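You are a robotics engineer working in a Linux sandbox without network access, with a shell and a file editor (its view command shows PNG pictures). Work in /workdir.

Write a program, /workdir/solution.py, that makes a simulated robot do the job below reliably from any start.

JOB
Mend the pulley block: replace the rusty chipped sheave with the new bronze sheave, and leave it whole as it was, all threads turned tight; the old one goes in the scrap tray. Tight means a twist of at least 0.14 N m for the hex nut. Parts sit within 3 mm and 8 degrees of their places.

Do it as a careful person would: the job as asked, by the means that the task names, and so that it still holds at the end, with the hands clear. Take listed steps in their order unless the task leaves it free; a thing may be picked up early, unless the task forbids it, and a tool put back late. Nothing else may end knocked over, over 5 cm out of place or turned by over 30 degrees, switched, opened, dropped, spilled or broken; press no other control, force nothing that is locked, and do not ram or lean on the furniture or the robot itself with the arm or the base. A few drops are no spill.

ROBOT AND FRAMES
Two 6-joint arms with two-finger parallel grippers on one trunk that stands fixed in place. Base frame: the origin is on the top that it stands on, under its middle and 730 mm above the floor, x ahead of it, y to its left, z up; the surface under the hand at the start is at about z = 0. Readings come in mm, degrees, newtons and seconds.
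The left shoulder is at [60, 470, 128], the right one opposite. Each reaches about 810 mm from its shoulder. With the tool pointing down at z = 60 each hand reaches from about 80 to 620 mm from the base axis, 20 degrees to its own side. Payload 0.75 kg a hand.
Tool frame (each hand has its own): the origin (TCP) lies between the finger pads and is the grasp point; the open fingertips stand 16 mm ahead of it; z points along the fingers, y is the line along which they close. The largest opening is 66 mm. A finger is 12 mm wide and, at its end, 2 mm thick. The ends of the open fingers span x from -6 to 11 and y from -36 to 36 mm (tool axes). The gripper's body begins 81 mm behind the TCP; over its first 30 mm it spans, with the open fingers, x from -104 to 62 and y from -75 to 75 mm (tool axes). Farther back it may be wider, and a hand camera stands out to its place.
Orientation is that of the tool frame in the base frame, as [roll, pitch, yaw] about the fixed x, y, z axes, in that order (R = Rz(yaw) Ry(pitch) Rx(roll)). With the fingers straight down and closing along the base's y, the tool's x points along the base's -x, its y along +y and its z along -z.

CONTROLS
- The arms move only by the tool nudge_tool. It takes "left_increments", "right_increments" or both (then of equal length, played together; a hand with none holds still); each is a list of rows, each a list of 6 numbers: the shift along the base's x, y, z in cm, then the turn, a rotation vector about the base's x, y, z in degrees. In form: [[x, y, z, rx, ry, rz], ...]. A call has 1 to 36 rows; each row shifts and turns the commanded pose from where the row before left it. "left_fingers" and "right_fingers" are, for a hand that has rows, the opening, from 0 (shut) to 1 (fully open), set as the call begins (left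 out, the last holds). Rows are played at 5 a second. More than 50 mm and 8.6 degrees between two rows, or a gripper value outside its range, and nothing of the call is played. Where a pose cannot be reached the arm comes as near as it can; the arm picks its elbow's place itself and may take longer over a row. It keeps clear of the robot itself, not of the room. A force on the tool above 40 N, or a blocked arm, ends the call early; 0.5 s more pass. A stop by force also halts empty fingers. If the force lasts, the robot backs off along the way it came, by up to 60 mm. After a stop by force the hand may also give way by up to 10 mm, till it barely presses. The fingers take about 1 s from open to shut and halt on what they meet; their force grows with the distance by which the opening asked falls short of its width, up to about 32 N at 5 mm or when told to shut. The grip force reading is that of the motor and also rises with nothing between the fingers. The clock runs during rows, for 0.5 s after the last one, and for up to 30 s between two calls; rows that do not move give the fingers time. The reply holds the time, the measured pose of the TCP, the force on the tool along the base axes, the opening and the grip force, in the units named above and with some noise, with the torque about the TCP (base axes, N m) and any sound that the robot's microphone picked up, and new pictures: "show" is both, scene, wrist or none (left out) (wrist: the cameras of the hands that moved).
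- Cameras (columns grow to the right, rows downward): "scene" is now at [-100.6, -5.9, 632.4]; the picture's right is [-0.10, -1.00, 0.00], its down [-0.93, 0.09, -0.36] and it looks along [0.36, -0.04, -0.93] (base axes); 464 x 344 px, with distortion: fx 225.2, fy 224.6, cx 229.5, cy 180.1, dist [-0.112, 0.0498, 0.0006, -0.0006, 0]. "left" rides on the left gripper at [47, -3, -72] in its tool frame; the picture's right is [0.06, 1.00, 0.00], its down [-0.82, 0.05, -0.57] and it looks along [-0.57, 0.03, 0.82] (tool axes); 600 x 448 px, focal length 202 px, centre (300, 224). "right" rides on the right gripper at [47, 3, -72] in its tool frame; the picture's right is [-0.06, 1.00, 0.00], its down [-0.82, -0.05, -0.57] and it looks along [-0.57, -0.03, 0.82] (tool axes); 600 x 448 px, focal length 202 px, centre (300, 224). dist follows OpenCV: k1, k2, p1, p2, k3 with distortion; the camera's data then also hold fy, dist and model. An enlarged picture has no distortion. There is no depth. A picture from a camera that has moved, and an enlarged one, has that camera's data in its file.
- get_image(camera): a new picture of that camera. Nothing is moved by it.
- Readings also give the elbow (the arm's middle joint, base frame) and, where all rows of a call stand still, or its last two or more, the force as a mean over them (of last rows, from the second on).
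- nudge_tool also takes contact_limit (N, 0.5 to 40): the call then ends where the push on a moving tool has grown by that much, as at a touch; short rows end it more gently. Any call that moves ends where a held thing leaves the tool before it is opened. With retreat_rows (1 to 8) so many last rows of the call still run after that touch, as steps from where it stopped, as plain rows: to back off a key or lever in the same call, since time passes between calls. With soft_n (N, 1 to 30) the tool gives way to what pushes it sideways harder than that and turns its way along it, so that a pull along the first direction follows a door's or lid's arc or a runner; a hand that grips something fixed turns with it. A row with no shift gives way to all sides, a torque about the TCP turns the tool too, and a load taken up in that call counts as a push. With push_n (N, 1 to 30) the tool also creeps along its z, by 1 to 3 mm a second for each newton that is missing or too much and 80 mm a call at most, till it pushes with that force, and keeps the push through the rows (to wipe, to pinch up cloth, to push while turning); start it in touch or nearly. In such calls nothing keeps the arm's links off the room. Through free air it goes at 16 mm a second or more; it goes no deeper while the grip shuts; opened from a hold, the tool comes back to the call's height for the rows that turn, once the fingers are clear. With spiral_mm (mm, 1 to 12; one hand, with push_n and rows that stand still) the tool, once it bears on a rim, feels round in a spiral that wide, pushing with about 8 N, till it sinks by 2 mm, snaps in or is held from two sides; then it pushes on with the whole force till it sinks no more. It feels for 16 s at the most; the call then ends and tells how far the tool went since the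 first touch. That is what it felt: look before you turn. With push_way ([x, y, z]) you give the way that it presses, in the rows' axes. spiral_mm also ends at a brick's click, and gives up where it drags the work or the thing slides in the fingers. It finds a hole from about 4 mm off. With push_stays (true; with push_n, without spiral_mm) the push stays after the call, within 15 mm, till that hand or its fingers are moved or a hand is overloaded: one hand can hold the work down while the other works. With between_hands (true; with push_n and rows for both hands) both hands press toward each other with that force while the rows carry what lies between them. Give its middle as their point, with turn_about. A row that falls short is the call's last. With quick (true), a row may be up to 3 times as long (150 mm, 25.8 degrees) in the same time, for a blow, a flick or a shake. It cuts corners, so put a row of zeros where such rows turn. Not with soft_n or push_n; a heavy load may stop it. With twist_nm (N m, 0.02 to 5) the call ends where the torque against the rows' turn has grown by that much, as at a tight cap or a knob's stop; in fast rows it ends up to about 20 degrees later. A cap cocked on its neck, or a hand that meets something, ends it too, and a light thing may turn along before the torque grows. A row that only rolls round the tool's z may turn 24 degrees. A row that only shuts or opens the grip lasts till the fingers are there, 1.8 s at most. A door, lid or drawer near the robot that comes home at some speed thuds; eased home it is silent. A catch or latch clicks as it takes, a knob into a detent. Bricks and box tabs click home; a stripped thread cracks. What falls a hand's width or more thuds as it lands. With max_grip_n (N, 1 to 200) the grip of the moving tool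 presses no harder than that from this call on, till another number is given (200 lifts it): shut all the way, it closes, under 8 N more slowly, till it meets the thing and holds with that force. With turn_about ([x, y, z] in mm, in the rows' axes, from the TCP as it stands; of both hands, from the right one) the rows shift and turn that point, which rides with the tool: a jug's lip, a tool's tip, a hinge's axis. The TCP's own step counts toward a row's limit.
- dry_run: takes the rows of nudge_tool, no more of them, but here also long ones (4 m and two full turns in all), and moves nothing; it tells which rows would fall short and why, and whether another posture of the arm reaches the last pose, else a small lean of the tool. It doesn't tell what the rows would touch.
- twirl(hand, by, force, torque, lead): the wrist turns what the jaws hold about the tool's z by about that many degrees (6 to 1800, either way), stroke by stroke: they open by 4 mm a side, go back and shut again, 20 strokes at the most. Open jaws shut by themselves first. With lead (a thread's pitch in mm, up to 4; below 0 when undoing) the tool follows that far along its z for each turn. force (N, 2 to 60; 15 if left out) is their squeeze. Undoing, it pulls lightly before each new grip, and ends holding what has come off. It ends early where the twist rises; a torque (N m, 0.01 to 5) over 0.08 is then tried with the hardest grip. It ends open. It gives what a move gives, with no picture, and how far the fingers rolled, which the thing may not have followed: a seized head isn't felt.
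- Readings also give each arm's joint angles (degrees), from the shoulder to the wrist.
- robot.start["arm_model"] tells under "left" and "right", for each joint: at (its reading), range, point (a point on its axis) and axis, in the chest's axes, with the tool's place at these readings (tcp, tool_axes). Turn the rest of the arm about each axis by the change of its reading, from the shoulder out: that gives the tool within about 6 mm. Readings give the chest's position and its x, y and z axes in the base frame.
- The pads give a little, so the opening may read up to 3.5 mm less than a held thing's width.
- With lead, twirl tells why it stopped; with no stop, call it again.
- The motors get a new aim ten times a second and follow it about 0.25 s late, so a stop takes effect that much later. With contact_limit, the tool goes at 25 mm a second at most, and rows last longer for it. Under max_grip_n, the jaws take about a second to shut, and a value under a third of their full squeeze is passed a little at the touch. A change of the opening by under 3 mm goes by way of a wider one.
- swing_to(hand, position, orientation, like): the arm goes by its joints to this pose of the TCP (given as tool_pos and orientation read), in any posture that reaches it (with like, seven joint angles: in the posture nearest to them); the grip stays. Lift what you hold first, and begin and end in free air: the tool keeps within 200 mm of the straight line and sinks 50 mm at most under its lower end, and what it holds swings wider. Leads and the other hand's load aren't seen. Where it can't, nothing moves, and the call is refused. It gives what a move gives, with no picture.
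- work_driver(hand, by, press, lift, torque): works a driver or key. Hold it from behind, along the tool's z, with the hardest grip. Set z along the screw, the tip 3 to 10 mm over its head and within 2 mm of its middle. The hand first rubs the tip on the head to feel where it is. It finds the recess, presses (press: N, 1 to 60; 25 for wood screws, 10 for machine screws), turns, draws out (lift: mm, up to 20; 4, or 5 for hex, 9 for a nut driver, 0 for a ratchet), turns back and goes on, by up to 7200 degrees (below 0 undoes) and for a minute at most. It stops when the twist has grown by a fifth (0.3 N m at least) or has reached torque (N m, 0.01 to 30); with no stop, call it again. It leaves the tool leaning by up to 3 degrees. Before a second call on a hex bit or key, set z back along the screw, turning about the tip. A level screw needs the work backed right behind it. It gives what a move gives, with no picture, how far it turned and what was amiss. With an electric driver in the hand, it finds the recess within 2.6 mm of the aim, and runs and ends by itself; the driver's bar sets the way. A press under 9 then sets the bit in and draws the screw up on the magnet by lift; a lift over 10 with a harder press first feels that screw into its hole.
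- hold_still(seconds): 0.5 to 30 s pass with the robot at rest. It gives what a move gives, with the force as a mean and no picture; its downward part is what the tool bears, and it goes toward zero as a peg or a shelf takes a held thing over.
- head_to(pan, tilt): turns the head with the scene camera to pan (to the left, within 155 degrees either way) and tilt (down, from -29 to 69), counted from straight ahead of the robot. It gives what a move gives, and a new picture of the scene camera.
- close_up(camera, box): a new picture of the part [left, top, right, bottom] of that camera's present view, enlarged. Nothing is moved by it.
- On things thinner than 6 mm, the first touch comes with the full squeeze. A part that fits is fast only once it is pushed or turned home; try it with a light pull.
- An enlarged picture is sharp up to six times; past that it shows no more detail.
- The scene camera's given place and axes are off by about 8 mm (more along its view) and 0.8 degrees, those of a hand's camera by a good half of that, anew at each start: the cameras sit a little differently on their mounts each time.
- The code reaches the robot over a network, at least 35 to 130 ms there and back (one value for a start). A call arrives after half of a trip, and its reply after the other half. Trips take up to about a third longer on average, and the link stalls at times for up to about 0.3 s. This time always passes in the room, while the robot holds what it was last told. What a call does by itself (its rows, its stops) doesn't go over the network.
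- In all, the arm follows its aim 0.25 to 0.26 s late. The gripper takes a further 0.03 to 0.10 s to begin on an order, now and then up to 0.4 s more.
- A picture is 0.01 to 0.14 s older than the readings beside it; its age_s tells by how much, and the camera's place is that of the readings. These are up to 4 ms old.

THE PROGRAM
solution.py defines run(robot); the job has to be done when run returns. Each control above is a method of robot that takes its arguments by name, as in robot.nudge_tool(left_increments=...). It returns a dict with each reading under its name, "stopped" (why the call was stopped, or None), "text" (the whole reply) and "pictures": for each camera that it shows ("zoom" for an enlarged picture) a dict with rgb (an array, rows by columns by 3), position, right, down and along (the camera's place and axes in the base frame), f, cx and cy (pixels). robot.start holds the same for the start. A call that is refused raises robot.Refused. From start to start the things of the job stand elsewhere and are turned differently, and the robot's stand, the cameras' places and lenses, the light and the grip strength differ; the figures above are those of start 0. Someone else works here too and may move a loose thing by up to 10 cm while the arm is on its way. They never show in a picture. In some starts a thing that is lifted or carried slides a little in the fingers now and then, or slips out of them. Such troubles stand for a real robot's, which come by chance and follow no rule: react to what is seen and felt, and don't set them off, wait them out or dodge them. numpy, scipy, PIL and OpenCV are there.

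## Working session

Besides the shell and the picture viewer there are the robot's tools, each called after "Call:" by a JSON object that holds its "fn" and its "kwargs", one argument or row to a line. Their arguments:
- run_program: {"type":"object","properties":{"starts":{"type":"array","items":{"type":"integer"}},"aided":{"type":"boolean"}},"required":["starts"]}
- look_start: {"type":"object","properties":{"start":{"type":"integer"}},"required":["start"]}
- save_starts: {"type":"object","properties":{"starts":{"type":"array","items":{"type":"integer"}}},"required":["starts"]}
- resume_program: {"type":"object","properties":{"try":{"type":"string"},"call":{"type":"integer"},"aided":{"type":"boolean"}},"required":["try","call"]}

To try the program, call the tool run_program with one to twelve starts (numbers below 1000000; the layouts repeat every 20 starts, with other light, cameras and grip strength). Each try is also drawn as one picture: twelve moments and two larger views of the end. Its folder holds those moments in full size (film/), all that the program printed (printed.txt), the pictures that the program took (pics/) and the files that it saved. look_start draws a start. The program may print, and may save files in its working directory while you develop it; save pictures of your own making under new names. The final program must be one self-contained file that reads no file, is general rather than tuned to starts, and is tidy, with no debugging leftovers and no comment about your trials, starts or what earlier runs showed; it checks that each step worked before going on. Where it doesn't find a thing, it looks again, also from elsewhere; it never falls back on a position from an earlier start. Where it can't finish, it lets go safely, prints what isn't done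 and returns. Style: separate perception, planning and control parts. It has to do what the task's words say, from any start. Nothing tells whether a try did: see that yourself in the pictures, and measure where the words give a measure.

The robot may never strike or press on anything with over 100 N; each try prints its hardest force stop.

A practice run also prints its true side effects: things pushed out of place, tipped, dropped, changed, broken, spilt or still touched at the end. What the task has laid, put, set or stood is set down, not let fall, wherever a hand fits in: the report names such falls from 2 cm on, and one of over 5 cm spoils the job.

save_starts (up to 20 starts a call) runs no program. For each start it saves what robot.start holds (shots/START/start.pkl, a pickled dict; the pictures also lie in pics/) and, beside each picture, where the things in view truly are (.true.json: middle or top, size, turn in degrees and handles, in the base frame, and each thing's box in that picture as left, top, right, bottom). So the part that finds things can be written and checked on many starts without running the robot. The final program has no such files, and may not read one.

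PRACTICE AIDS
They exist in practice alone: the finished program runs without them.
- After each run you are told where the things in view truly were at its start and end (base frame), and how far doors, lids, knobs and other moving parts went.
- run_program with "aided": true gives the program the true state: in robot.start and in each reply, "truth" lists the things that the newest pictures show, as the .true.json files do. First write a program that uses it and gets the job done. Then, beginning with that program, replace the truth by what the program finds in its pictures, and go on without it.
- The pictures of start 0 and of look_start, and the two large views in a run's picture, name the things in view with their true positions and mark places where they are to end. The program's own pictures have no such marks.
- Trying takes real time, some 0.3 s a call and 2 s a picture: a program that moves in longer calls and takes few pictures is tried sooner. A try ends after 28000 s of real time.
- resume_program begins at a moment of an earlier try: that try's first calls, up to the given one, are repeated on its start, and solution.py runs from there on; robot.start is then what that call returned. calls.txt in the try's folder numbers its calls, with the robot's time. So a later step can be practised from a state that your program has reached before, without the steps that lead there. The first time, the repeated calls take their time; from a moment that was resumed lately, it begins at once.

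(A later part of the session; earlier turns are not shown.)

```bash
cd /workdir; cat src/30_arm.py src/50_job.py
```

```text
# ======================================================================================
# Control: one arm with soft, sticky joints and readings that are a little off
# ======================================================================================

FULL_OPENING = 66.0
STILL = [0.0] * 6


class Link:
    """The robot, and its newest readings."""

    def __init__(self, robot):
        self.robot = robot
        self.start = self.readings = robot.start

    def call(self, control, **arguments):
        try:
            reply = getattr(self.robot, control)(**arguments)
        except self.robot.Refused as refusal:
            raise Trouble(f"{control} was refused: {refusal}") from refusal
        if "clock" in reply:
            self.readings = reply
        return reply


class Arm:
    """Moves one tool to true poses. The errors of its readings are kept up to date by its HandCamera."""

    SAG = np.array([0, 0.003, 0.0012, 0, 0, 0]) * DEG  # per mm of the tool's lever about the joint
    GIVE = np.array([0, 0.00022, 0.00025, 0, 0, 0]) * DEG  # the same, per newton of load
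    BAND = np.array([0.12, 0.35, 0.25, 0.17, 0.28, 0.15]) * DEG
    SCATTER = np.array([0.09, 0.15, 0.18, 0.13, 0.15, 0.15]) * DEG
    RUN_UP = np.array([0.4, 0.5, 0.6, 0.6, 0.6, 0.6]) * DEG

    def __init__(self, link, side):
        self.link, self.side = link, side
        self.chain = Chain(link.readings, side)
        self.errors = np.zeros(9)  # of the six joints' readings, and of the shoulder's place
        self.load = 0.0  # weight in the hand, N
        self.extra_sag = np.zeros(6)
        self.command = None  # the joint command in force, where it is known

    def reading(self, name):
        return np.array(self.link.readings[f"{self.side}_{name}"], float)

    @property
    def opening(self):
        return float(self.reading("gripper_width"))

    @property
    def angles(self):
        """Joint readings, refined by the finer reading of the tool's pose."""
        coarse = self.chain.angles_of(self.reading("joint angles"))
        rotation = Rotation.from_euler("xyz", self.reading("orientation"), degrees=True).as_matrix()
        frame, jacobian = self.chain.forward(coarse)
        weights = np.r_[[1 / 0.1] * 3, [1 / (0.05 * DEG)] * 3]
        system = np.vstack([jacobian * weights[:, None], np.eye(6) / (0.04 * DEG)])
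        misses = np.r_[difference(pose(self.reading("tool_pos"), rotation), frame) * weights, np.zeros(6)]
        return coarse + np.linalg.lstsq(system, misses, rcond=None)[0]

    def tool_at(self, angles, errors):
        return pose(errors[6:]) @ self.chain.forward(angles + errors[:6])[0]

    @property
    def tool(self):
        """Best knowledge of the tool's true pose."""
        return self.tool_at(self.angles, self.errors)

    def shift_frame(self, shift):
        """Shifts the arm's idea of where it stands, within reason, to agree with the scene camera's. Returns that move."""
        before = self.errors[6:8].copy()
        self.errors[6:8] = np.clip(before + shift, -35, 35)
        return level(self.errors[6:8] - before)

    def angles_for(self, target):
        """Joint readings that put the tool truly at target, or None where it is out of reach."""
        angles = self.chain.solve(pose(-self.errors[6:]) @ target, self.seed(target))
        if angles is None:
            return None
        angles -= self.errors[:6]
        angles[5] = wrap(angles[5])
        return angles if self.chain.allows(angles) else None

    def spare_reach(self, target):
        return self.chain.spare_reach(pose(-self.errors[6:]) @ target)

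    def seed(self, target):
        """An elbow-up posture that faces target with the tool's x heading as target's does."""
        reach = target[:3, 3] - self.chain.shoulder
        rest = self.chain.tool[:3, 3] - self.chain.shoulder
        swing = wrap(np.arctan2(reach[1], reach[0]) - np.arctan2(rest[1], rest[0]))
        angles = np.array([self.chain.rest[0] + swing * self.chain.axes[0, 2], 20 * DEG, 80 * DEG, 0, 80 * DEG, 0])
        frame, jacobian = self.chain.forward(angles)
        angles[5] = wrap(heading(target) - heading(frame)) * np.sign(jacobian[5, 5])
        return angles

    def nudge(self, rows, **options):
        if "opening" in options:
            options[f"{self.side}_fingers"] = float(np.clip(options.pop("opening") / FULL_OPENING, 0, 1))
        return self.link.call("nudge_tool", **{f"{self.side}_increments": [list(map(float, row)) for row in rows]},
                              **options)

    def path_to(self, target, via, step):
        """Joint readings along the way through the points via to target, a row apart."""
        start = self.tool
        corners = np.array([start[:3, 3], *via, target[:3, 3]])
        lengths = np.cumsum(np.r_[0, np.linalg.norm(np.diff(corners, axis=0), axis=1)])
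        lean = shortest_turn(start[:3, 2], target[:3, 2])
        least = heading((exp_rot(lean) @ start[:3, :3]).T @ target[:3, :3])
        for roll in least, least - np.copysign(2 * np.pi, least):  # the long way round, if the wrist needs it
            count = int(np.ceil(max(lengths[-1] / step, np.hypot(np.linalg.norm(lean), roll) / (7 * DEG), 1e-3)))
            path = [self.angles]
            for share in np.arange(1, count + 1) / count:
                position = [np.interp(share * lengths[-1], lengths, values) for values in corners.T]
                frame = pose(position - self.errors[6:], exp_rot(share * lean) @ start[:3, :3]) @ level((0, 0), share * roll)
                angles = self.chain.solve(frame, path[-1] + self.errors[:6])
                if angles is not None:
                    path.append(angles - self.errors[:6])
            if angles is not None and self.chain.allows(path[-1]):
        raise Trouble(f"the {self.side} arm cannot reach {np.round(target[:3, 3])}")

    def rows_through(self, commands):
        frames = [self.chain.forward(command)[0] for command in commands]
        rows = []
        for before, after in zip(frames, frames[1:]):
            row = difference(after, before) / np.r_[[10.0] * 3, [DEG] * 3]
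            parts = int(max(np.linalg.norm(row[:3]) / 4.9, np.linalg.norm(row[3:]) / 8.5)) + 1
            rows += [row / parts] * parts
        return rows

    def sag(self, angles):
        """How far beyond each joint its command must lie to just bear the weight."""
        levers = self.chain.forward(angles)[1][2]
        return levers * (self.SAG + self.load * self.GIVE) + self.extra_sag

    def band(self, angles):
        """How far each joint stops short of its command by friction."""
        return self.BAND + (0.53 * self.SAG + 0.4 * self.load * self.GIVE) * np.abs(self.chain.forward(angles)[1][2])

    def synchronise(self):
        """Gives the arm a known command where it stands."""
        angles = self.angles
        self.command = angles + self.sag(angles)
        frame = self.chain.forward(self.command)[0]
        self.link.call("swing_to", hand=self.side, position=frame[:3, 3].tolist(),
                       orientation=Rotation.from_matrix(frame[:3, :3]).as_euler("xyz", degrees=True).tolist(),
                       like=self.reading("joint angles").tolist())

    def send(self, rows, command, **options):
        """Plays rows that end at this joint command. Tells whether all of them were played."""
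        for first in range(0, len(rows), 36):
            reply = self.nudge(rows[first:first + 36], **options)
            played = not reply["stopped"] and "out of reach" not in reply["text"]
            if not played:
                self.synchronise()
                break
        else:
            self.command = command
        if self.load and self.opening < 16:
            raise Trouble(f"the part has slipped out of the {self.side} hand")
        return played

    def play(self, aims, **options):
        """Sends the joints' aims (sag not included), a row apart. Tells whether all of them were played."""
        commands = [aim + self.sag(aim) for aim in aims]
        return self.send(self.rows_through([self.command] + commands), commands[-1], **options)

    def learn_sag(self, goal, gain):
        """Takes a share of what the joints missed in free air into their sag."""
        miss = np.clip(self.angles - goal, -0.8 * DEG, 0.8 * DEG)
        self.extra_sag = np.clip(self.extra_sag - gain * miss, -2.5 * DEG, 2.5 * DEG)

    def move(self, target, step=35.0, via=(), free=True, **options):
        """Goes to target, leading each joint by its friction. Tells whether it got there unstopped."""
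        path = self.path_to(target, via, step)
        ahead = np.array([path[min(row + 2, len(path) - 1)] - path[max(row - 1, 0)] for row in range(len(path))])
        senses = np.sign(ahead) * (np.ptp(path, axis=0) > 0.08 * DEG)
        aims = [angles + sense * self.band(angles) for angles, sense in zip(path, senses)]
        done = self.play(aims + [aims[-1], path[-1]], **options)
        if done and free:
            self.learn_sag(path[-1], 0.4)
        return done

    def give(self, force):
        """By how much (mm) the tool must be sent beyond what it touches to press on it with about this force."""
        return force * (distance(self.tool[:3, 3], self.chain.shoulder) / 430) ** 2

    def sink(self, depth, press=False):
        """Lowers the tool a little by the shoulder alone, so that the other joints stay where they stick."""
        angles = self.angles
        shoulder = np.eye(6)[1] / -self.chain.forward(angles)[1][2, 1]
        lead = np.sign(shoulder * depth) * self.band(angles)
        aims = [angles + lead + shoulder * way for way in np.linspace(0, depth, int(abs(depth) / 1.5) + 2)]
        return self.play(aims + [aims[-1], aims[-1] - lead * (not press)])

    def above(self, target, height):
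        """The pose from which sinking by height ends at target."""
        way = self.chain.forward(self.angles)[1][:, 1]
        return displaced(target, way * height / way[2])

    def relax(self):
        """Ends any pressing."""
        return self.play([self.angles])

    def fingertip_miss(self, target):
        return difference(target @ pose(UP * FINGERTIP), self.tool @ pose(UP * FINGERTIP))

    def trim(self, target, tolerance):
        """One fine step toward target, by those few joints that promise the best result.

        A stuck joint cannot creep, so each of them backs off a little and slides up to its place.
        """
        angles = self.angles
        frame, jacobian = self.chain.forward(angles)
        jacobian[:3] += np.cross(jacobian[3:].T, frame[:3, 2] * FINGERTIP).T
        miss, jacobian = self.fingertip_miss(target) / tolerance, jacobian / tolerance[:, None]
        best = np.inf, None
        for choice in range(1 if np.hypot(*miss[3:5]) < 1 else 63, 64):
            used = (choice >> np.arange(6)) & 1 == 1
            change = np.zeros(6)
            change[used] = np.linalg.lstsq(jacobian[:, used], miss, rcond=None)[0]
            cost = ((miss - jacobian @ change) ** 2).sum() + 0.4 * ((jacobian * self.SCATTER)[:, used] ** 2).sum()
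            best = min(best, (cost, change), key=lambda pair: pair[0])
        change = best[1]
        sense = np.where(np.abs(change) > self.RUN_UP, np.sign(change), change != 0)
        goal, lead = angles + change, sense * self.band(angles)
        run_up = np.where(np.abs(change) > self.RUN_UP, angles + lead, goal - sense * 1.6 * self.RUN_UP - lead)
        if self.play([run_up, run_up, goal + lead - sense * self.RUN_UP, goal + lead, goal + lead, goal]):
            self.learn_sag(goal, 0.55)

    def settle(self, target, across, along, lean=1.5 * DEG):
        """Trims until the fingertips are this near to where they are at target; less near, the longer it takes."""
        tolerance = np.array([across, across, along, lean, lean, lean])
        for trims in range(12):
            miss = self.fingertip_miss(target) / tolerance
            if max(np.hypot(*miss[:2]), abs(miss[2]), np.hypot(*miss[3:5]), abs(miss[5])) < max(1.0, 0.5 + trims / 5):
                return
            self.trim(target, tolerance)
        raise Trouble(f"the {self.side} hand does not get to its place")

    def roll(self, turn, rise=0.0, step=23.5 * DEG, **options):
        """Turns the last joint alone, after raising the command by rise. Tells whether it went unstopped."""
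        count = max(1, int(np.ceil(abs(turn) / step)))
        frame, jacobian = self.chain.forward(self.command)
        rows = [np.r_[UP * rise / 10, 0, 0, 0]] * bool(rise) + [np.r_[0, 0, 0, jacobian[3:, 5] * turn / count / DEG]] * count
        command = self.chain.solve(raised(frame, rise), self.command)
        if command is None:
            raise Trouble(f"the {self.side} arm is at the end of its reach")
        return self.send(rows, command + turn * np.eye(6)[5], **options)

    def set_fingers(self, opening, **options):
        self.nudge([STILL], opening=opening, **options)
        return self.opening



# ======================================================================================
# The job
# ======================================================================================

class Job:
    """The steps of the repair. Each starts from a fresh look at the table, and is repeated if it fails."""

    ATTEMPTS = 8

    def __init__(self, robot):
        self.link = Link(robot)
        self.scene = Scene(self.link)
        self.block = self.scene.block
        self.hands = [Hand(self.link, side, self.scene) for side in ("left", "right")]

    def steps(self):
        scene = self.scene
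        return ([(f"take off the {part.name}", self.take_off, part) for part in (*scene.nuts, scene.cheek)]
                + [(f"put the {scene.old.name} in the {scene.tray.name}", self.scrap, scene.old)]
                + [(f"put on the {part.name}", self.put_on, part) for part in (scene.new, scene.cheek)]
                + [(f"screw the {nut.name} tight", self.screw_on, nut) for nut in scene.nuts])

    def find(self, *things):
        """Finds these things anew; those that the head does not see, with the hands' cameras."""
        for thing in self.scene.survey([thing for thing in things if not thing.mounted]):
            if not any(hand.search(thing) for hand in self.hands):
                raise Trouble(f"the {thing.name} is nowhere to be seen")

    def lay_aside(self, hand, hands):
        """Lays the part in hand on a free spot that is handy for these hands."""
        place = hand.arm.tool @ hand.grip
        hand.lay_down(free_spot(self.scene, hand.held, place[:3, 3], heading(place), [other.arm for other in hands]))

    def fetch(self, part, goal):
        """Gets the part into a hand that reaches goal, if need be by way of the other hand and the table."""
        places = [self.block.place_of(part)[:3, 3], goal[:3, 3]]
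        hand = nearest_hand(self.hands, places)
        giver, taker = (nearest_hand(self.hands, [place]) for place in places)
        if spare_reach(hand.arm, places) < 22 and giver is not taker:
            giver.take(part)
            self.lay_aside(giver, self.hands)
            giver.park()
            self.find(self.block, part)
            hand = taker
        hand.take(part)
        return hand

    def retrieve(self, part):
        """Lays a fallen part flat on a free spot, unless it lies where it belongs."""
        self.find(part)
        if part is self.scene.old and self.scene.tray.holds(part):
            part.pose, part.fallen = level(part.pose[:3, 3]), False
        else:
            hand, grasp = plan_retrieval(self.scene, part, self.hands)
            hand.retrieve(part, grasp)
            self.lay_aside(hand, [hand])
            hand.park()

    def take_off(self, part):
        self.find(self.block, part)
        if part.mounted:
            hand = nearest_hand(self.hands, [self.block.place_of(part)[:3, 3]])
            hand.unscrew(part) if isinstance(part, Nut) else hand.take(part)
            self.lay_aside(hand, [hand])

    def scrap(self, part):
        tray = self.scene.tray
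        self.find(self.block, part, tray)
        if not tray.holds(part):
            self.fetch(part, tray.pose).lay_in(tray)
            self.park()
            self.find(self.block, part, tray)
        if not tray.holds(part):
            raise Trouble(f"the {part.name} is not in the {tray.name}")

    def put_on(self, part):
        self.find(self.block, part)
        if not part.mounted:
            self.fetch(part, self.block.pose).slide_on()

    def screw_on(self, nut):
        self.find(self.block, nut)
        seat = self.block.pose @ nut.seat
        hand = nearest_hand(self.hands, [seat[:3, 3]])
        if not nut.mounted:
            hand = self.fetch(nut, seat)
            hand.start_nut()
        elif nut.lift > 4:  # its thread has not taken well
            hand.unscrew(nut)
            hand.start_nut()
        else:
            hand.reach_for_nut(nut, 1)
            hand.shut_on(nut)
        hand.screw_down(nut)

    def park(self):
        for hand in self.hands:
            hand.park()

    def clear_hands(self):
        """Lays down whatever is still held, and takes both hands away."""
        for hand in self.hands:
            if hand.held and (hand.held.mounted or hand.arm.opening < 0.7 * hand.held.width):
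                hand.let_go(hand.feels_part())
            elif hand.held:
                self.lay_aside(hand, [hand])
            elif hand.arm.tool[2, 3] < LOOK_HEIGHT - 12 or hand.arm.opening < 20:
                hand.withdraw()
        self.park()

    def attempt(self, name, step, part):
        """Tells whether the step could be done."""
        for failures in range(self.ATTEMPTS):
            try:
                self.clear_hands()
                for loose in self.scene.loose_parts():
                    if loose.fallen:
                        self.retrieve(loose)
                step(part)
                return True
            except Trouble as trouble:
                print(f"While trying to {name}: {trouble}.")
                if failures and not part.mounted:
                    part.lose()
        return False

    def run(self):
        for hand in self.hands:
            hand.arm.synchronise()
        steps = self.steps()
        while steps and self.attempt(*steps[0]):
            steps.pop(0)
        self.clear_hands()
        print("Not done: " + "; ".join(name for name, _, _ in steps) + "." if steps else "The pulley block is mended.")


def run(robot):
    Job(robot).run()
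```

```bash
cd /workdir; cat src/40_hand.py
```

```text
class Hand:
    """An arm with its camera: takes parts, lays them down, fits them on the block and turns nuts."""

    TIGHT = 0.17  # N m beyond the wrist's own friction; the job asks for 0.14

    def __init__(self, link, side, scene):
        self.arm = Arm(link, side)
        self.camera = HandCamera(link, self.arm)
        self.scene, self.block = scene, scene.block
        self.calibrated = False
        self.held, self.grip = None, None  # a part, and its pose in the tool's frame
        self.rest = np.array([300.0, np.sign(self.arm.chain.shoulder[1]) * 390, 220.0])

    # -- moving and looking --

    def move(self, target, step=35.0, **options):
        if not self.arm.move(target, step, **options) or np.linalg.norm(difference(target, self.arm.tool)[:3]) > 25:
            raise Trouble(f"the {self.arm.side} arm was stopped on its way")

    def travel(self, target, **options):
        """Goes to target over everything on the table; with a part, no higher than is needed."""
        points = route(self.arm, target[:3, 3])
        if self.held:
            points[:, 2] = [self.grip[2, 3] + carry_height(self.held, point, self.block) for point in points]
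            self.rise(points[0, 2] - 5, 5.0)
        self.move(target, 25.0 if self.held else 40.0, via=points, **options)

    def rise(self, height, step=12.0):
        """Goes straight up until the tool is at this height."""
        tool = self.arm.tool
        if tool[2, 3] < height - 2:
            self.move(within_reach(self.arm, raised(tool, height - tool[2, 3])), step, free=False)

    def park(self):
        """Takes the empty hand out of the other's way and out of the scene camera's view."""
        if distance(self.arm.tool[:3, 3], self.rest) > 40:
            self.rise(LOOK_HEIGHT - 8)
            roll = np.clip(self.arm.angles[5], -160 * DEG, 160 * DEG)
            self.travel(pointing_down(self.rest, self.rest[2], heading_for(self.arm, self.rest, roll)))

    def search(self, thing):
        """Looks for the thing from a few places above the table. Tells whether it was found."""
        places = [(x, np.sign(self.rest[1]) * 130) for x in (170, 330)]
        if thing.pose is not None and distance(thing.pose[:3, 3], self.arm.chain.shoulder) < 600:
            places.insert(0, np.clip(thing.pose[:2, 3], (170, -250), (330, 250)))
        found = False
        while places and not found:
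            self.travel(within_reach(self.arm, pointing_down(places.pop(0), 170.0, 0.0)), opening=FULL_OPENING)
            found = self.scene.search(self.camera, self.camera.picture(), thing, self.camera.pose[:2, 3])
        self.park()
        return found

    def look(self, thing, doubt=4.0):
        """Looks for the thing near its known pose, past whatever is held, and updates that pose."""
        for span in doubt, doubt + 25:
            view = self.camera.look_at(thing.surroundings(thing.pose, span + 4))
            if self.held:
                view.hide_behind(self.held.hull(self.arm.tool @ self.grip))
            yaw_doubt = min(15 * DEG, span * DEG) if thing.radius > 20 else np.pi
            locate = self.camera.locate_fallen if thing.fallen else self.camera.locate
            found = locate(view, thing.outline, thing.pose, span, min(yaw_doubt, thing.period / 2))
            if found is not None:
                thing.pose = found
                return
        self.calibrated &= thing is not self.block
        raise Trouble(f"the {thing.name} is not where it was")

    def calibrate(self, thing):
        """Learns how far the camera's mount and the arm's readings are off, by looking at a thing from several places."""
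        def viewpoint(turn, step=(0, 0)):
            above = pointing_down(thing.pose[:3, 3], LOOK_HEIGHT + 5, heading(expected) + turn)
            return within_reach(self.arm, above @ level(step))

        expected, sightings = thing.pose, []
        turn = handiest(self.arm, (0.0, np.pi), viewpoint)
        self.travel(viewpoint(turn), opening=FULL_OPENING)
        self.camera.refine_mount()
        self.camera.doubt_errors()
        self.look(thing, 35.0)
        self.camera.doubt_errors()
        for step in rectangle(30, 22):
            self.move(viewpoint(turn, step))
            self.look(thing, 10.0)
            sightings.append((self.arm.angles, apply(inverse(self.arm.tool), thing.pose[:3, 3])))
        self.camera.reconcile(sightings)
        self.arm.shift_frame(expected[:2, 3] - apply(self.arm.tool, sightings[-1][1])[:2])
        thing.pose, self.calibrated = expected, True

    def approach(self, part, yaw):
        """Brings the empty hand from its rest to above the part, and finds the part with its own camera."""
        thing = self.block if part.mounted else part
        if not self.calibrated:
            self.calibrate(self.block if spare_reach(self.arm, [self.block.pose[:3, 3]]) > 20 else thing)
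        target = within_reach(self.arm, pointing_down(self.block.place_of(part)[:3, 3], LOOK_HEIGHT, yaw))
        angles = self.arm.angles_for(target)
        if angles is not None and abs(angles[5] - self.arm.command[5]) > 90 * DEG:
            self.arm.roll(angles[5] - self.arm.command[5])
        self.travel(target, opening=FULL_OPENING)
        expected = thing.pose
        self.look(thing, 18.0)
        thing.pose = self.arm.shift_frame(expected[:2, 3] - thing.pose[:2, 3]) @ thing.pose

    def hover(self, part, yaw):
        """Goes from above the part to just over it, and looks again."""
        target = raised(part.grasp(self.block.place_of(part), yaw), part.hover_height)
        self.move(target, 12.0, via=[(*target[:2, 3], max(target[2, 3], LOOK_HEIGHT - 8))], opening=part.opening)
        self.look(self.block if part.mounted else part)

    def straddle(self, part, yaw):
        """Lowers the open fingers to either side of the part."""
        target = part.grasp(self.block.place_of(part), yaw)
        self.arm.settle(raised(target, self.arm.tool[2, 3] - target[2, 3]), (part.opening - part.width) / 4, 4.0, 3 * DEG)
        self.move(target, 5.0)
        self.look(self.block if part.mounted else part)
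        self.arm.settle(part.grasp(self.block.place_of(part), yaw), part.grip_play, 0.8)

    # -- taking and laying down --

    def shut_on(self, part):
        if abs(self.arm.set_fingers(0) - part.width) > 3.2:
            self.arm.set_fingers(max(part.opening, self.arm.opening + 8))
            raise Trouble(f"the fingers did not shut on the {part.name}")

    def hold(self, part, place):
        """Notes that the part at place is now in the fingers, which have centred it and squared it up."""
        relative = inverse(self.arm.tool) @ place
        turn = wrap(heading(inverse(relative)), np.pi if isinstance(part, Cheek) else 2 * np.pi)
        self.grip = relative @ level((0, 0), turn)
        self.grip[1, 3] = 0.0
        self.held, self.arm.load, part.pose = part, part.weight, place

    def feels_part(self):
        return abs(self.arm.opening - self.held.width) < 5

    def sees_part(self):
        """Measures how the part sits in the fingers. Tells whether it was seen there."""
        for doubt in 4.0, 13.0:
            grip = self.camera.in_hand(self.held, self.grip, doubt)
            if grip is not None:
                self.grip = grip
                return True
        return False

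    def check_grip(self):
        """Makes sure that the part is still well between the fingers."""
        part = self.held
        if not (self.feels_part() and self.sees_part()) or self.grip[2, 3] - FINGERTIP > part.grip_height + 3.5:
            raise Trouble(f"the {part.name} has slid in the fingers")

    def take(self, part):
        """Lifts a part off the table or off the block."""
        place = self.block.place_of(part)
        turns = (0.0, np.pi) if part.mounted else np.arange(0, 2 * np.pi, 30 * DEG)
        turn = handiest(self.arm, turns, lambda turn: part.grasp(place, heading(place) + turn),
                        hindrance=lambda tool: finger_hindrance(self.scene.table, part, tool))
        yaw = heading(part.grasp(place, heading(place) + turn))
        self.approach(part, yaw)
        self.hover(part, yaw)
        self.straddle(part, yaw)
        self.shut_on(part)
        self.hold(part, self.block.place_of(part))
        self.lift()

    def lift(self):
        """Raises the part just gripped until it is clear of everything."""
        part = self.held
        self.rise(self.grip[2, 3] + carry_height(part, part.pose[:3, 3], self.block), 4.0 if part.mounted else 10.0)
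        if part.mounted and (self.arm.tool @ self.grip)[2, 3] < STUD_TOP + 4:
            raise Trouble(f"the {part.name} does not come off")
        part.mounted = False
        self.check_grip()

    def retrieve(self, part, grasp):
        """Lifts a fallen part, with the tool at grasp in the part's frame, and holds it level."""
        arm = self.arm
        viewpoint = within_reach(arm, raised(backed(part.pose @ grasp, 50), 35))
        self.travel(within_reach(arm, pointing_down(viewpoint[:3, 3], viewpoint[2, 3] + 20, heading(viewpoint))),
                    opening=FULL_OPENING)
        if not self.calibrated:
            self.camera.refine_mount()
        self.move(viewpoint)
        self.look(part, 20.0)
        self.move(within_reach(arm, backed(part.pose @ grasp, 45)), 12.0, opening=part.opening)
        for way, play in (part.hover_height, 2.0), (0.0, 1.0):
            self.move(backed(part.pose @ grasp, way + 1), 5.0)
            self.look(part)
            arm.settle(backed(part.pose @ grasp, way), 1.3 * play, play, 3 * DEG)
        self.shut_on(part)
        self.hold(part, part.pose)
        height = max(carry_height(part, part.pose[:3, 3], self.block), part.pose[2, 3] + 15)
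        self.rise(arm.tool[2, 3] + height - part.pose[2, 3], 4.0)
        self.move(within_reach(arm, level(part.pose[:3, 3], heading(arm.tool @ self.grip), height) @ inverse(self.grip)))
        self.check_grip()

    def let_go(self, surely_flat=True):
        """Opens the fingers where the part now rests, and leaves it."""
        part, place = self.held, self.arm.tool @ self.grip
        self.held, self.arm.load = None, 0.0
        part.pose, part.fallen = level(place[:3, 3], heading(place)), False
        if not surely_flat:
            part.lose()
        self.withdraw()

    def withdraw(self):
        """Ends any pressing, opens the fingers a little and takes them straight up."""
        self.arm.relax()
        self.arm.set_fingers(max(self.arm.opening + 12, 30))
        self.rise(LOOK_HEIGHT - 8)

    def set_down(self, place):
        """Lowers the held part onto the surface at place, until it bears on it."""
        self.move(raised(place, 5.0) @ inverse(self.grip), 10.0)
        for _ in range(4):
            height = self.arm.tool[2, 3]
            depth = max(0.0, (self.arm.tool @ self.grip)[2, 3] - place[2, 3]) + 4.5
            self.arm.sink(depth)
            if height - self.arm.tool[2, 3] < depth - 2.5:
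                break

    def carry(self, place):
        """Carries the held part to above place."""
        height = carry_height(self.held, place[:3, 3], self.block) - place[2, 3]
        self.travel(within_reach(self.arm, raised(place, height) @ inverse(self.grip)))

    def lay_down(self, spot):
        if self.held.period < np.pi and tilt(self.grip) < 5 * DEG:
            spot = level(spot[:3, 3], heading_for(self.arm, spot[:3, 3], np.clip(self.arm.angles[5], -2.5, 2.5)))
        self.carry(spot)
        surely_flat = self.sees_part()
        self.set_down(spot)
        self.let_go(surely_flat)

    def lay_in(self, tray):
        def place(turn):
            return tray.pose @ level((0, 0), turn, TRAY_FLOOR)

        turn = handiest(self.arm, np.arange(45, 360, 90) * DEG, lambda turn: place(turn) @ inverse(self.grip),
                        self.arm.angles[5])
        for doubt in 30.0, 10.0:
            self.carry(place(turn))
            self.check_grip()
            seen, found = self.camera.examine(tray, tray.pose, doubt, 15 * DEG, self.held.hull(self.arm.tool @ self.grip))
            if seen < 0.6:
                raise Trouble(f"the {tray.name} is not where it was")
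            tray.pose = level(found[:2, 3], heading(tray.pose))
        self.set_down(place(turn))
        self.let_go()

    # -- fitting parts on the block --

    def tool_over_seat(self, turn, height):
        """The tool's pose that holds the part level over its seat, its underside at this height."""
        return self.block.pose @ level(self.held.seat[:3, 3], turn, height) @ inverse(self.grip)

    def look_past_held(self):
        """Refreshes the block's pose with the part over it. The cheek hides all but the stud under its hole."""
        if not isinstance(self.held, Cheek):
            self.look(self.block)
            return
        end = np.sign(apply(inverse(self.block.pose), self.camera.pose[:3, 3])[0])
        stud = self.camera.stud(self.block.pose @ level((end * STUD_X, 0)))
        if stud is not None:
            self.block.pose = stud @ level((-end * STUD_X, 0))

    def look_from_beside(self, turn):
        """Finds the block from a place where the held part does not hide its posts."""
        part, over = self.held, self.tool_over_seat(turn, CARRY_HIGH)
        beside = max((over @ pose(step) for step in part.steps_aside),
                     key=lambda tool: min(self.arm.spare_reach(tool), distance(tool[:3, 3], MAST) - 120))
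        self.travel(within_reach(self.arm, beside))
        self.check_grip()
        self.look(self.block, 15.0)
        if isinstance(part, Nut):  # the block's pose is now the cheek's, which has some play on the studs
            stud = self.camera.stud(self.block.pose @ level(part.seat[:3, 3]))
            if stud is not None:
                part.seat = raised(inverse(self.block.pose) @ stud, NUT_SEAT)

    def line_up(self, turn):
        """Holds the part a few mm over the posts with its holes in line with them. Returns the gap."""
        part, arm = self.held, self.arm
        self.look_from_beside(turn)
        if isinstance(part, Cheek):
            self.move(within_reach(arm, self.tool_over_seat(turn, CARRY_HIGH)), 15.0)
        target = arm.above(self.tool_over_seat(turn, part.entry), 4.5)
        self.move(target, 5.0, via=[(*target[:2, 3], arm.tool[2, 3] - 3)])
        tolerance = np.r_[0.3, 0.3, 1.5, 1.3 * DEG, 1.3 * DEG, (0.4 if len(part.holes) > 1 else 2.0) * DEG]
        for trims in range(11):
            self.look_past_held()
            entry = self.tool_over_seat(turn, part.entry)
            gap = arm.tool[2, 3] - entry[2, 3]
            misses = apply(arm.above(entry, gap) @ self.grip, part.holes) - apply(arm.tool @ self.grip, part.holes)
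            if np.linalg.norm(misses[:, :2], axis=1).max() < 0.5 + 0.05 * trims and gap < 7.5 and tilt(arm.tool @ self.grip) < 2 * DEG:
                return gap
            arm.trim(arm.above(entry, np.clip(gap, 3.5, 5.0)), tolerance)
        raise Trouble(f"the {part.name} could not be lined up")

    def start_on_posts(self, roll=0.0):
        """Puts the held part over the tips of its posts. Returns its turn on the seat."""
        part = self.held
        turn = handiest(self.arm, part.turns_on_seat, lambda turn: self.tool_over_seat(turn, part.entry), roll)
        for _ in range(4):
            self.arm.sink(self.line_up(turn) + 5.5, press=True)
            if (self.arm.tool @ self.grip)[2, 3] < part.entry - 1.0:
                return turn
            self.rise(self.grip[2, 3] + CARRY_HIGH, 5.0)
        self.calibrated = False
        raise Trouble(f"the {part.name} does not go on")

    def slide_on(self):
        """Slides the held sheave or cheek down to its seat and lets go."""
        part, turn = self.held, self.start_on_posts()
        for allowed in 2.0, 4.0, 6.0:  # mm; the part may have slid down in the fingers
            self.arm.move(self.tool_over_seat(turn, part.seat[2, 3] - 2), 2.5, free=False)
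            if (self.arm.tool @ self.grip)[2, 3] < part.seat[2, 3] + allowed:
                part.mounted = True
                return self.let_go()
            self.arm.load = 0.0
        raise Trouble(f"the {part.name} sticks above its seat")

    # -- turning nuts --

    def measure_nut(self, nut):
        """Sees how high the mounted nut stands, and how it is turned."""
        found = self.camera.on_stud(self.block.place_of(nut), nut.lift)
        if found is None:
            self.calibrated = False
            raise Trouble(f"the {nut.name} is not seen on its stud")
        nut.lift = float(np.clip(found[2, 3] - NUT_SEAT, 0.0, nut.THREAD))
        nut.seat = level(nut.seat[:3, 3], heading(found) - heading(self.block.pose), NUT_SEAT)

    def reach_for_nut(self, nut, sense):
        """Puts the open fingers round a mounted nut, with the wrist ready to turn in this sense."""
        place = self.block.place_of(nut)
        low, high = roll_range(self.arm, nut.grasp(place, 0.0))
        yaw = heading_for(self.arm, place[:3, 3], (low if sense > 0 else high) + sense * 36 * DEG)
        self.approach(nut, yaw)
        self.hover(nut, yaw)
        self.measure_nut(nut)
        self.straddle(nut, yaw)

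    def stroke(self, nut, end, step=23.5 * DEG, **options):
        """Turns the gripped nut until the wrist is at end, following the thread. Tells whether it got there."""
        start, height, lift = self.arm.angles[5], nut.grip_height, nut.lift
        nut.lift = min(nut.THREAD, lift - (end - start) / (2 * np.pi) * nut.PITCH)
        done = self.arm.roll(end - self.arm.command[5], nut.grip_height - height, step, **options)
        nut.lift = min(nut.THREAD, lift - (self.arm.angles[5] - start) / (2 * np.pi) * nut.PITCH)
        return done

    def regrip(self, nut, end, recentre):
        """Opens, turns the wrist by whole flats toward end and shuts on the nut again."""
        arm = self.arm
        arm.set_fingers(22)
        if abs(end - arm.command[5]) >= nut.period:
            arm.roll(np.trunc((end - arm.command[5]) / nut.period) * nut.period)
        if recentre or abs(arm.tool[2, 3] - FINGERTIP - NUT_SEAT - nut.grip_height) > nut.height_play:
            self.recentre(nut)
        self.shut_on(nut)

    def recentre(self, nut):
        """Looks at the nut between the open fingers and sets them square round it."""
        arm = self.arm
        self.look(self.block)
        self.measure_nut(nut)
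        target = nut.grasp(self.block.place_of(nut), heading(arm.tool))
        miss = arm.fingertip_miss(target)
        if abs(miss[5]) > 3 * DEG:
            beyond = abs(arm.command[5] - miss[5]) > ROLL_LIMIT
            arm.roll(-miss[5] + beyond * np.sign(miss[5]) * nut.period)
        if np.hypot(*miss[:2]) > 1.3 or abs(miss[2]) > nut.height_play:
            arm.set_fingers(nut.opening)
            arm.settle(pointing_down(target[:3, 3], target[2, 3], heading(arm.tool)), 0.8, 0.9 * nut.height_play, 2 * DEG)

    def comes_away(self):
        """Tries the gripped nut with a light pull."""
        height, pull = self.arm.tool[2, 3], self.arm.give(6.0) + 2
        self.arm.sink(-pull, press=True)
        if self.arm.tool[2, 3] < height + pull / 2:
            self.arm.relax()
            return False
        return True

    def unscrew(self, nut):
        """Turns a nut off its stud and lifts it."""
        arm = self.arm
        self.reach_for_nut(nut, -1)
        low, high = roll_range(arm, arm.tool)
        self.shut_on(nut)
        self.stroke(nut, arm.command[5] - 12 * DEG, 3 * DEG)
        remaining = (nut.THREAD + 0.7 - nut.lift) / nut.PITCH * 2 * np.pi
        for count in range(24):
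            remaining -= arm.command[5] - low
            place, height = self.block.place_of(nut), arm.tool[2, 3]
            if not self.stroke(nut, low):
                break
            lifted_off = remaining < 2 * np.pi and arm.tool[2, 3] > height + 2.2
            if (remaining < 0 or lifted_off) and self.comes_away():
                self.hold(nut, raised(place, arm.tool[2, 3] - height))
                return self.lift()
            self.regrip(nut, high, count % 3 == 0 or remaining < high - low)
        raise Trouble(f"the {nut.name} does not come off")

    def start_nut(self):
        """Sets the held nut on its stud and gives it its first turn."""
        nut = self.held
        self.start_on_posts(-100 * DEG)
        nut.mounted, nut.lift, self.held = True, nut.THREAD, None
        self.stroke(nut, roll_range(self.arm, self.arm.tool)[1], 15 * DEG, twist_nm=0.12)
        self.arm.relax()

    def run_down(self, nut, end):
        """One stroke down the thread: fast while the nut is well above the cheek. Tells whether it ran freely."""
        free_run = (nut.lift - 1.2) / nut.PITCH * 2 * np.pi
        if free_run > 20 * DEG:
            return self.stroke(nut, min(end, self.arm.command[5] + free_run), twist_nm=0.12)
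        return self.stroke(nut, end, 4.5 * DEG, twist_nm=0.075)

    def pull_round(self, nut):
        """A short turn of the seated nut, bearing down so that the block stays put. Tells whether the twist got high.

        The twist either ends the turn or, in a weak grip, forces the fingers apart.
        """
        arm, width = self.arm, self.arm.opening
        arm.sink(arm.give(8.0), press=True)
        stopped = not self.stroke(nut, arm.command[5] + 20 * DEG, 5 * DEG, twist_nm=self.TIGHT)
        hard = stopped or arm.opening > width + 0.6
        if not stopped:
            arm.relax()
        return hard

    def tighten(self, nut, low, high):
        """Pulls the seated nut round until it has twice taken the twist and hardly yields. Tells whether it did."""
        def grip_afresh():
            self.regrip(nut, low if self.arm.command[5] > high - 30 * DEG else self.arm.command[5], True)
            return heading(nut.seat)

        hard_pulls, turn = 0, grip_afresh()
        for _ in range(5):
            if nut.lift > 2.5:
                break
            hard = self.pull_round(nut)
            before, turn = turn, grip_afresh()
            hard_pulls, yielded = hard_pulls + hard, abs(wrap(turn - before, nut.period))
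            if hard_pulls >= 2 and yielded < 5 * DEG:
                return True
            if not hard and yielded > 14 * DEG:
                break
        return False

    def screw_down(self, nut):
        """Runs the gripped nut down its thread and tightens it."""
        low, high = roll_range(self.arm, self.arm.tool)
        stops = 0
        for count in range(36):
            if self.arm.command[5] > high - 30 * DEG:
                self.regrip(nut, low, count % 3 == 0 or nut.lift < 3)
            stops = 0 if self.run_down(nut, high) else stops + 1
            if stops and nut.lift < 2 and self.tighten(nut, low, high):
                return self.withdraw()
            if stops > 3:
                break
        raise Trouble(f"the {nut.name} does not come down tight")
```

```bash
cd /workdir; awk 'length>120{print FILENAME": "FNR": "length}' src/*.py; cat dev/ed.py; cat dev/dbg.py; cat dev/log.py; cat dev/rec.sh; for f in src/*.py; do echo "== $f"; head -3 $f | cut -c1-60; echo ...; tail -2 $f | cut -c1-60; done
```

```text
src/20_vision.py: 235: 122
src/20_vision.py: 236: 122
src/24_handcam.py: 98: 122
src/27_planning.py: 52: 121
src/27_planning.py: 114: 121
src/30_arm.py: 71: 123
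src/30_arm.py: 116: 125
src/30_arm.py: 247: 125
src/40_hand.py: 70: 122
src/40_hand.py: 113: 122
src/40_hand.py: 193: 121
src/40_hand.py: 243: 122
src/40_hand.py: 293: 135
src/40_hand.py: 372: 122
def sub(f,a,b,n=1):
    f='/workdir/'+f; s=open(f).read(); assert s.count(a)>=1,(f,a); open(f,'w').write(s.replace(a,b) if n==0 else s.replace(a,b,n))
def cut(f,a,b,new):
    f='/workdir/'+f; s=open(f).read(); i=s.index(a); j=s.index(b,i+1) if b else len(s); open(f,'w').write(s[:i]+new+s[j:])

# ---------- development only ----------
import time as _time
_T0=_time.process_time()
_fit_init=Fit.__init__
_N=[0]; _ROBOT=[None]
def _dbg_fit(self,view,shape,place,prior,start,spans):
    _fit_init(self,view,shape,place,prior,start,spans)
    im=view.rgb[:,:,::-1].astype(np.uint8).copy()
    px=self.outline.in_view(view,self.relative)[0]; sh=view.shows(px)
    for q,m,s in zip(px,self.met,sh):
        if abs(q).max()<5000: cv2.circle(im,(int(q[0]*16),int(q[1]*16)),14,(0,255,0) if m else (255,0,255) if s else (255,128,0),-1,cv2.LINE_AA,4)
    n=_ROBOT[0]._n if _ROBOT[0] else 0
    cv2.putText(im,f"{self.matches} {self.share:.2f}",(3,40),0,0.7,(0,255,255),2)
    _N[0]+=1; cv2.imwrite(f"fit_{n:03d}_{_N[0]:03d}.jpg",im,[1,90])
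    print(f"   [{n}] fit {getattr(shape,'__name__','?')} n={self.matches} share={self.share:.2f}")
Fit.__init__=_dbg_fit
_move=Arm.move
def _dbg_move(self,target,*a,**k):
    ok=_move(self,target,*a,**k); d=difference(self.tool,target)
    print(f"   [{_ROBOT[0]._n}] {self.side[0]} move to {np.round(target[:3,3],1)} err {np.round(d[:3],1)} {np.round(d[3:]/DEG,1)} F {self.reading('wrist_force')} w {self.opening}",'' if ok else 'STOP')
    return ok
Arm.move=_dbg_move
_trim=Arm.trim
def _dbg_trim(self,target,*a,**k):
    q=self.angles; ok=_trim(self,target,*a,**k); d=difference(self.tool,target)
    print(f"   [{_ROBOT[0]._n}] {self.side[0]} trim err {np.round(d[:3],1)} {np.round(d[3:]/DEG,1)} dq {np.round((self.angles-q)/DEG,2)} sag {np.round(self.extra_sag/DEG,1)}")
    return ok
Arm.trim=_dbg_trim
_call=Link.call
def _dbg_call(self,control,**k):
    r=_call(self,control,**k)
    extra=[l for l in r['text'].split('\n') if not l.startswith(('left_','right_','clock','chest','head pan')) and 'joints allow' not in l and 'of its own' not in l]
    if extra and extra!=['taken']: print(f"   [{_ROBOT[0]._n}] {control} t={r.get('clock')}:",' | '.join(extra).replace('; the commanded pose is now the measured one',''))
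    return r
Link.call=_dbg_call
_look=Hand.look
def _dbg_look(self,thing,*a,**k):
    p=thing.pose; _look(self,thing,*a,**k); d=difference(thing.pose,p)
    print(f"   [{_ROBOT[0]._n}] look {thing.name} at {np.round(thing.pose[:2,3],1)} {heading(thing.pose)/DEG:.1f} moved {np.round(d[:2],1)} {d[5]/DEG:.1f} tool z {self.arm.tool[2,3]:.1f} tilt {tilt(self.arm.tool)/DEG:.1f}",*(('dz',d[2].round(1),'dlean',(d[3:5]/DEG).round(1)) if thing.fallen else ()))
Hand.look=_dbg_look
_cg=Hand.sees_part
def _dbg_cg(self):
    g=self.grip; r=_cg(self); d=difference(self.grip,g)
    print(f"   [{_ROBOT[0]._n}] grip {self.held.name} {np.round(self.grip[:3,3],1)} lean {np.round(self.grip[:2,2]/DEG,1)} changed {np.round(d[:3],1)} {np.round(d[3:]/DEG,1)}")
    return r
Hand.sees_part=_dbg_cg
_sv=Scene.survey
def _dbg_sv(self,things):
    r=_sv(self,things)
    print(f"   [{_ROBOT[0]._n}] survey",[(t.name,None if t.pose is None else (*np.round(t.pose[:2,3]).tolist(),round(heading(t.pose)/DEG))) for t in things],'missing',[t.name for t in r])
    return r
Scene.survey=_dbg_sv
_fs=free_spot
def free_spot(scene,part,*a):
    p=_fs(scene,part,*a); im=cv2.applyColorMap(np.clip(scene.table.room*3,0,255).astype(np.uint8),cv2.COLORMAP_VIRIDIS)
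    c=((apply(p,np.c_[part.corners,np.zeros(len(part.corners))])[:,:2]-TableMap.CORNER)/2).astype(np.int32)[:,::-1].copy()
    cv2.polylines(im,[c],True,(0,0,255),2); cv2.imwrite(f"spot_{_ROBOT[0]._n:03d}.jpg",im[::-1,::-1]); return p
_mn=Hand.measure_nut
def _dbg_mn(self,nut):
    b=nut.lift; _mn(self,nut); print(f"   [{_ROBOT[0]._n}] nut lift {b:.2f} -> {nut.lift:.2f} turn {wrap(heading(nut.seat),60*DEG)/DEG:.1f}")
Hand.measure_nut=_dbg_mn
_st=HandCamera.stud
def _dbg_st(self,guess,*a):
    r=_st(self,guess,*a); print(f"   [{_ROBOT[0]._n}] stud off",None if r is None else (r-guess)[:2,3]); return r
HandCamera.stud=_dbg_st
_cal=Hand.calibrate
def _dbg_cal(self,thing):
    _cal(self,thing); print(f"   [{_ROBOT[0]._n}] calibrated {self.arm.side} on {thing.name}",self.arm.errors[:6]/DEG,self.arm.errors[6:])
Hand.calibrate=_dbg_cal
def _wrap(cls,name,before,after):
    fn=getattr(cls,name)
    def w(self,*a,**k):
        b=before(self,*a); r=fn(self,*a,**k); print(f"   [{_ROBOT[0]._n}] {name}",*after(self,b,r,*a)); return r
    setattr(cls,name,w)
_wrap(Hand,'stroke',lambda s,*a:0,lambda s,b,r,nut,*a:(r,round(nut.lift,2),s.arm.tool[2,3].round(1),round(s.arm.angles[5]/DEG,1),round(-float(s.arm.reading("wrist_torque") @ s.arm.tool[:3, 2]),3),s.arm.opening))
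_wrap(Hand,'comes_away',lambda s:s.arm.tool[2,3],lambda s,b,r:(r,round(s.arm.tool[2,3]-b,1),'of',round(s.arm.give(6.0)+2,1)))
_wrap(Arm,'sink',lambda s,*a:s.tool[2,3],lambda s,b,r,d,*a:(r,round(d,1),'went',round(b-s.tool[2,3],1),s.reading('wrist_force')))
_wrap(Hand,'let_go',lambda s,*a:(s.held.name,(s.arm.tool@s.grip)[:3,3],*a),lambda s,b,r,*a:b)
_ch=Job.clear_hands
def _dbg_ch(self):
    _ch(self); print("STEP",_STEP[0],self.link.readings["clock"])
Job.clear_hands=_dbg_ch
_STEP=['']; _at=Job.attempt
def _dbg_at(self,name,*a):
    _STEP[0]=name; return _at(self,name,*a)
Job.attempt=_dbg_at
_rt=Hand.retrieve
def _dbg_rt(self,part,grasp):
    tool=part.pose@grasp
    print(f"RETRIEVE [{_ROBOT[0]._n}] {self.arm.side} {part.name} at {part.pose[:3,3].round()} tilt {tilt(part.pose)/DEG:.0f} pitch {tilt(grasp)/DEG:.0f} tool {tilt(tool)/DEG:.0f} clash {clash(self.scene,part,tool):.0f} spare {self.arm.spare_reach(tool):.0f} awk {awkwardness(self.arm,tool):.1f} cal {self.calibrated}")
    _rt(self,part,grasp); print("RETRIEVED")
Hand.retrieve=_dbg_rt
_run=run
def run(robot):
    np.set_printoptions(precision=2,suppress=True,linewidth=200)
    _ROBOT[0]=Logged(robot)
    import sys,io,contextlib,traceback
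    with open('out.txt','w') as f, contextlib.redirect_stdout(f):
        try: _run(_ROBOT[0])
        except Exception: traceback.print_exc(file=f)
        print('cpu',round(_time.process_time()-_T0,1))
    print(''.join(l for l in open('out.txt') if l.startswith(('While','Not done','The pulley','Trace')) or 'Error' in l)[-160:])

class Logged:
    """development only: writes every call and reply to log.jsonl"""
    def __init__(self, robot):
        import json
        self._r=robot; self.start=robot.start; self.Refused=robot.Refused; self._n=0; self._p=0
        self._f=open('log.jsonl','w'); self._w('start',{},robot.start)
    def _w(self,name,kw,r):
        import json
        d={k:v for k,v in r.items() if k!='pictures'}
        pics=list((r.get('pictures') or {}).keys())
        if pics and name!='start': self._p+=1
        self._f.write(json.dumps(dict(n=self._n,call=name,kw=kw,pic=self._p if pics else None,pics=pics,r=d),default=lambda o:o.tolist())+'\n'); self._f.flush()
    def note(self,**kw):
        import json
        self._f.write(json.dumps(dict(n=self._n,call='note',kw=kw,pic=None,pics=[],r={}),default=lambda o:o.tolist())+'\n'); self._f.flush()
    def __getattr__(self,name):
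        fn=getattr(self._r,name)
        def call(**kw):
            self._n+=1
            r=fn(**kw); self._w(name,kw,r); return r
        return call
#!/bin/bash
# rec.sh pattern : the story of drops and retrievals
for d in /workdir/runs/$1; do echo "== $(basename $d)"; grep -E "^(While|RETRIEVE|Trace|Not done)|Error" $d/out.txt | sed -E 's/While trying to [^:]*: /  ! /; s/ +/ /g; s/\[ /[/g; s/\. / /g; s/the part has slipped out of the (\w+) hand/slip/' | awk '{ if ($0=="RETRIEVED") printf " OK"; else if ($0 ~ /slip\.$/) printf " (slip)"; else printf "\n%s",substr($0,1,150) } END {print ""}' | sed 's/^RETRIEVE //' | uniq -c | sed -E 's/^ +1 //'; done
== src/00_header.py
"""Mends a pulley block: takes it apart, scraps its rusty sh

Perception fits outlines of the parts to the pictures. Plann
...
spots. Control moves the soft arms by sight and touch. The j
"""
== src/10_geometry.py
import cv2
import numpy as np
from scipy.optimize import least_squares
...
        return self.length - np.linalg.norm(wrist - self.sho

== src/20_vision.py

# ==========================================================
# Perception: pictures, outlines of the parts, and fitting t
...
            guesses.append((scores.max(), guess @ offsets[sc
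    return [guess for _, guess in sorted(guesses, key=lambda
== src/22_shapes.py


# ---- The parts' outlines as seen from an eye. Each part ha
...
            outline.line(*corners[first:first + 2][::side], 
    return outline
== src/23_things.py


# ---- The things of the job, and what is known of them ----
...
    def place_of(self, part):
        return self.pose @ part.seat if part.mounted else pa
== src/24_handcam.py


# ---- Searching the whole table ----
...
                  key=lambda fit: fit.share)
        return displaced(guess, fit.values) if fit.good else
== src/27_planning.py


# ==========================================================
...
        shortfall += np.maximum(0, reach - 500) / 5 + 4 * np
    return level(spots[np.argmin(np.linalg.norm(spots - near
== src/30_arm.py

# ==========================================================
# Control: one arm with soft, sticky joints and readings tha
...
        return self.opening

== src/40_hand.py

class Hand:
    """An arm with its camera: takes parts, lays them down, 
...
                break
        raise Trouble(f"the {nut.name} does not come down ti
== src/50_job.py


# ==========================================================
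...
def run(robot):
    Job(robot).run()
```

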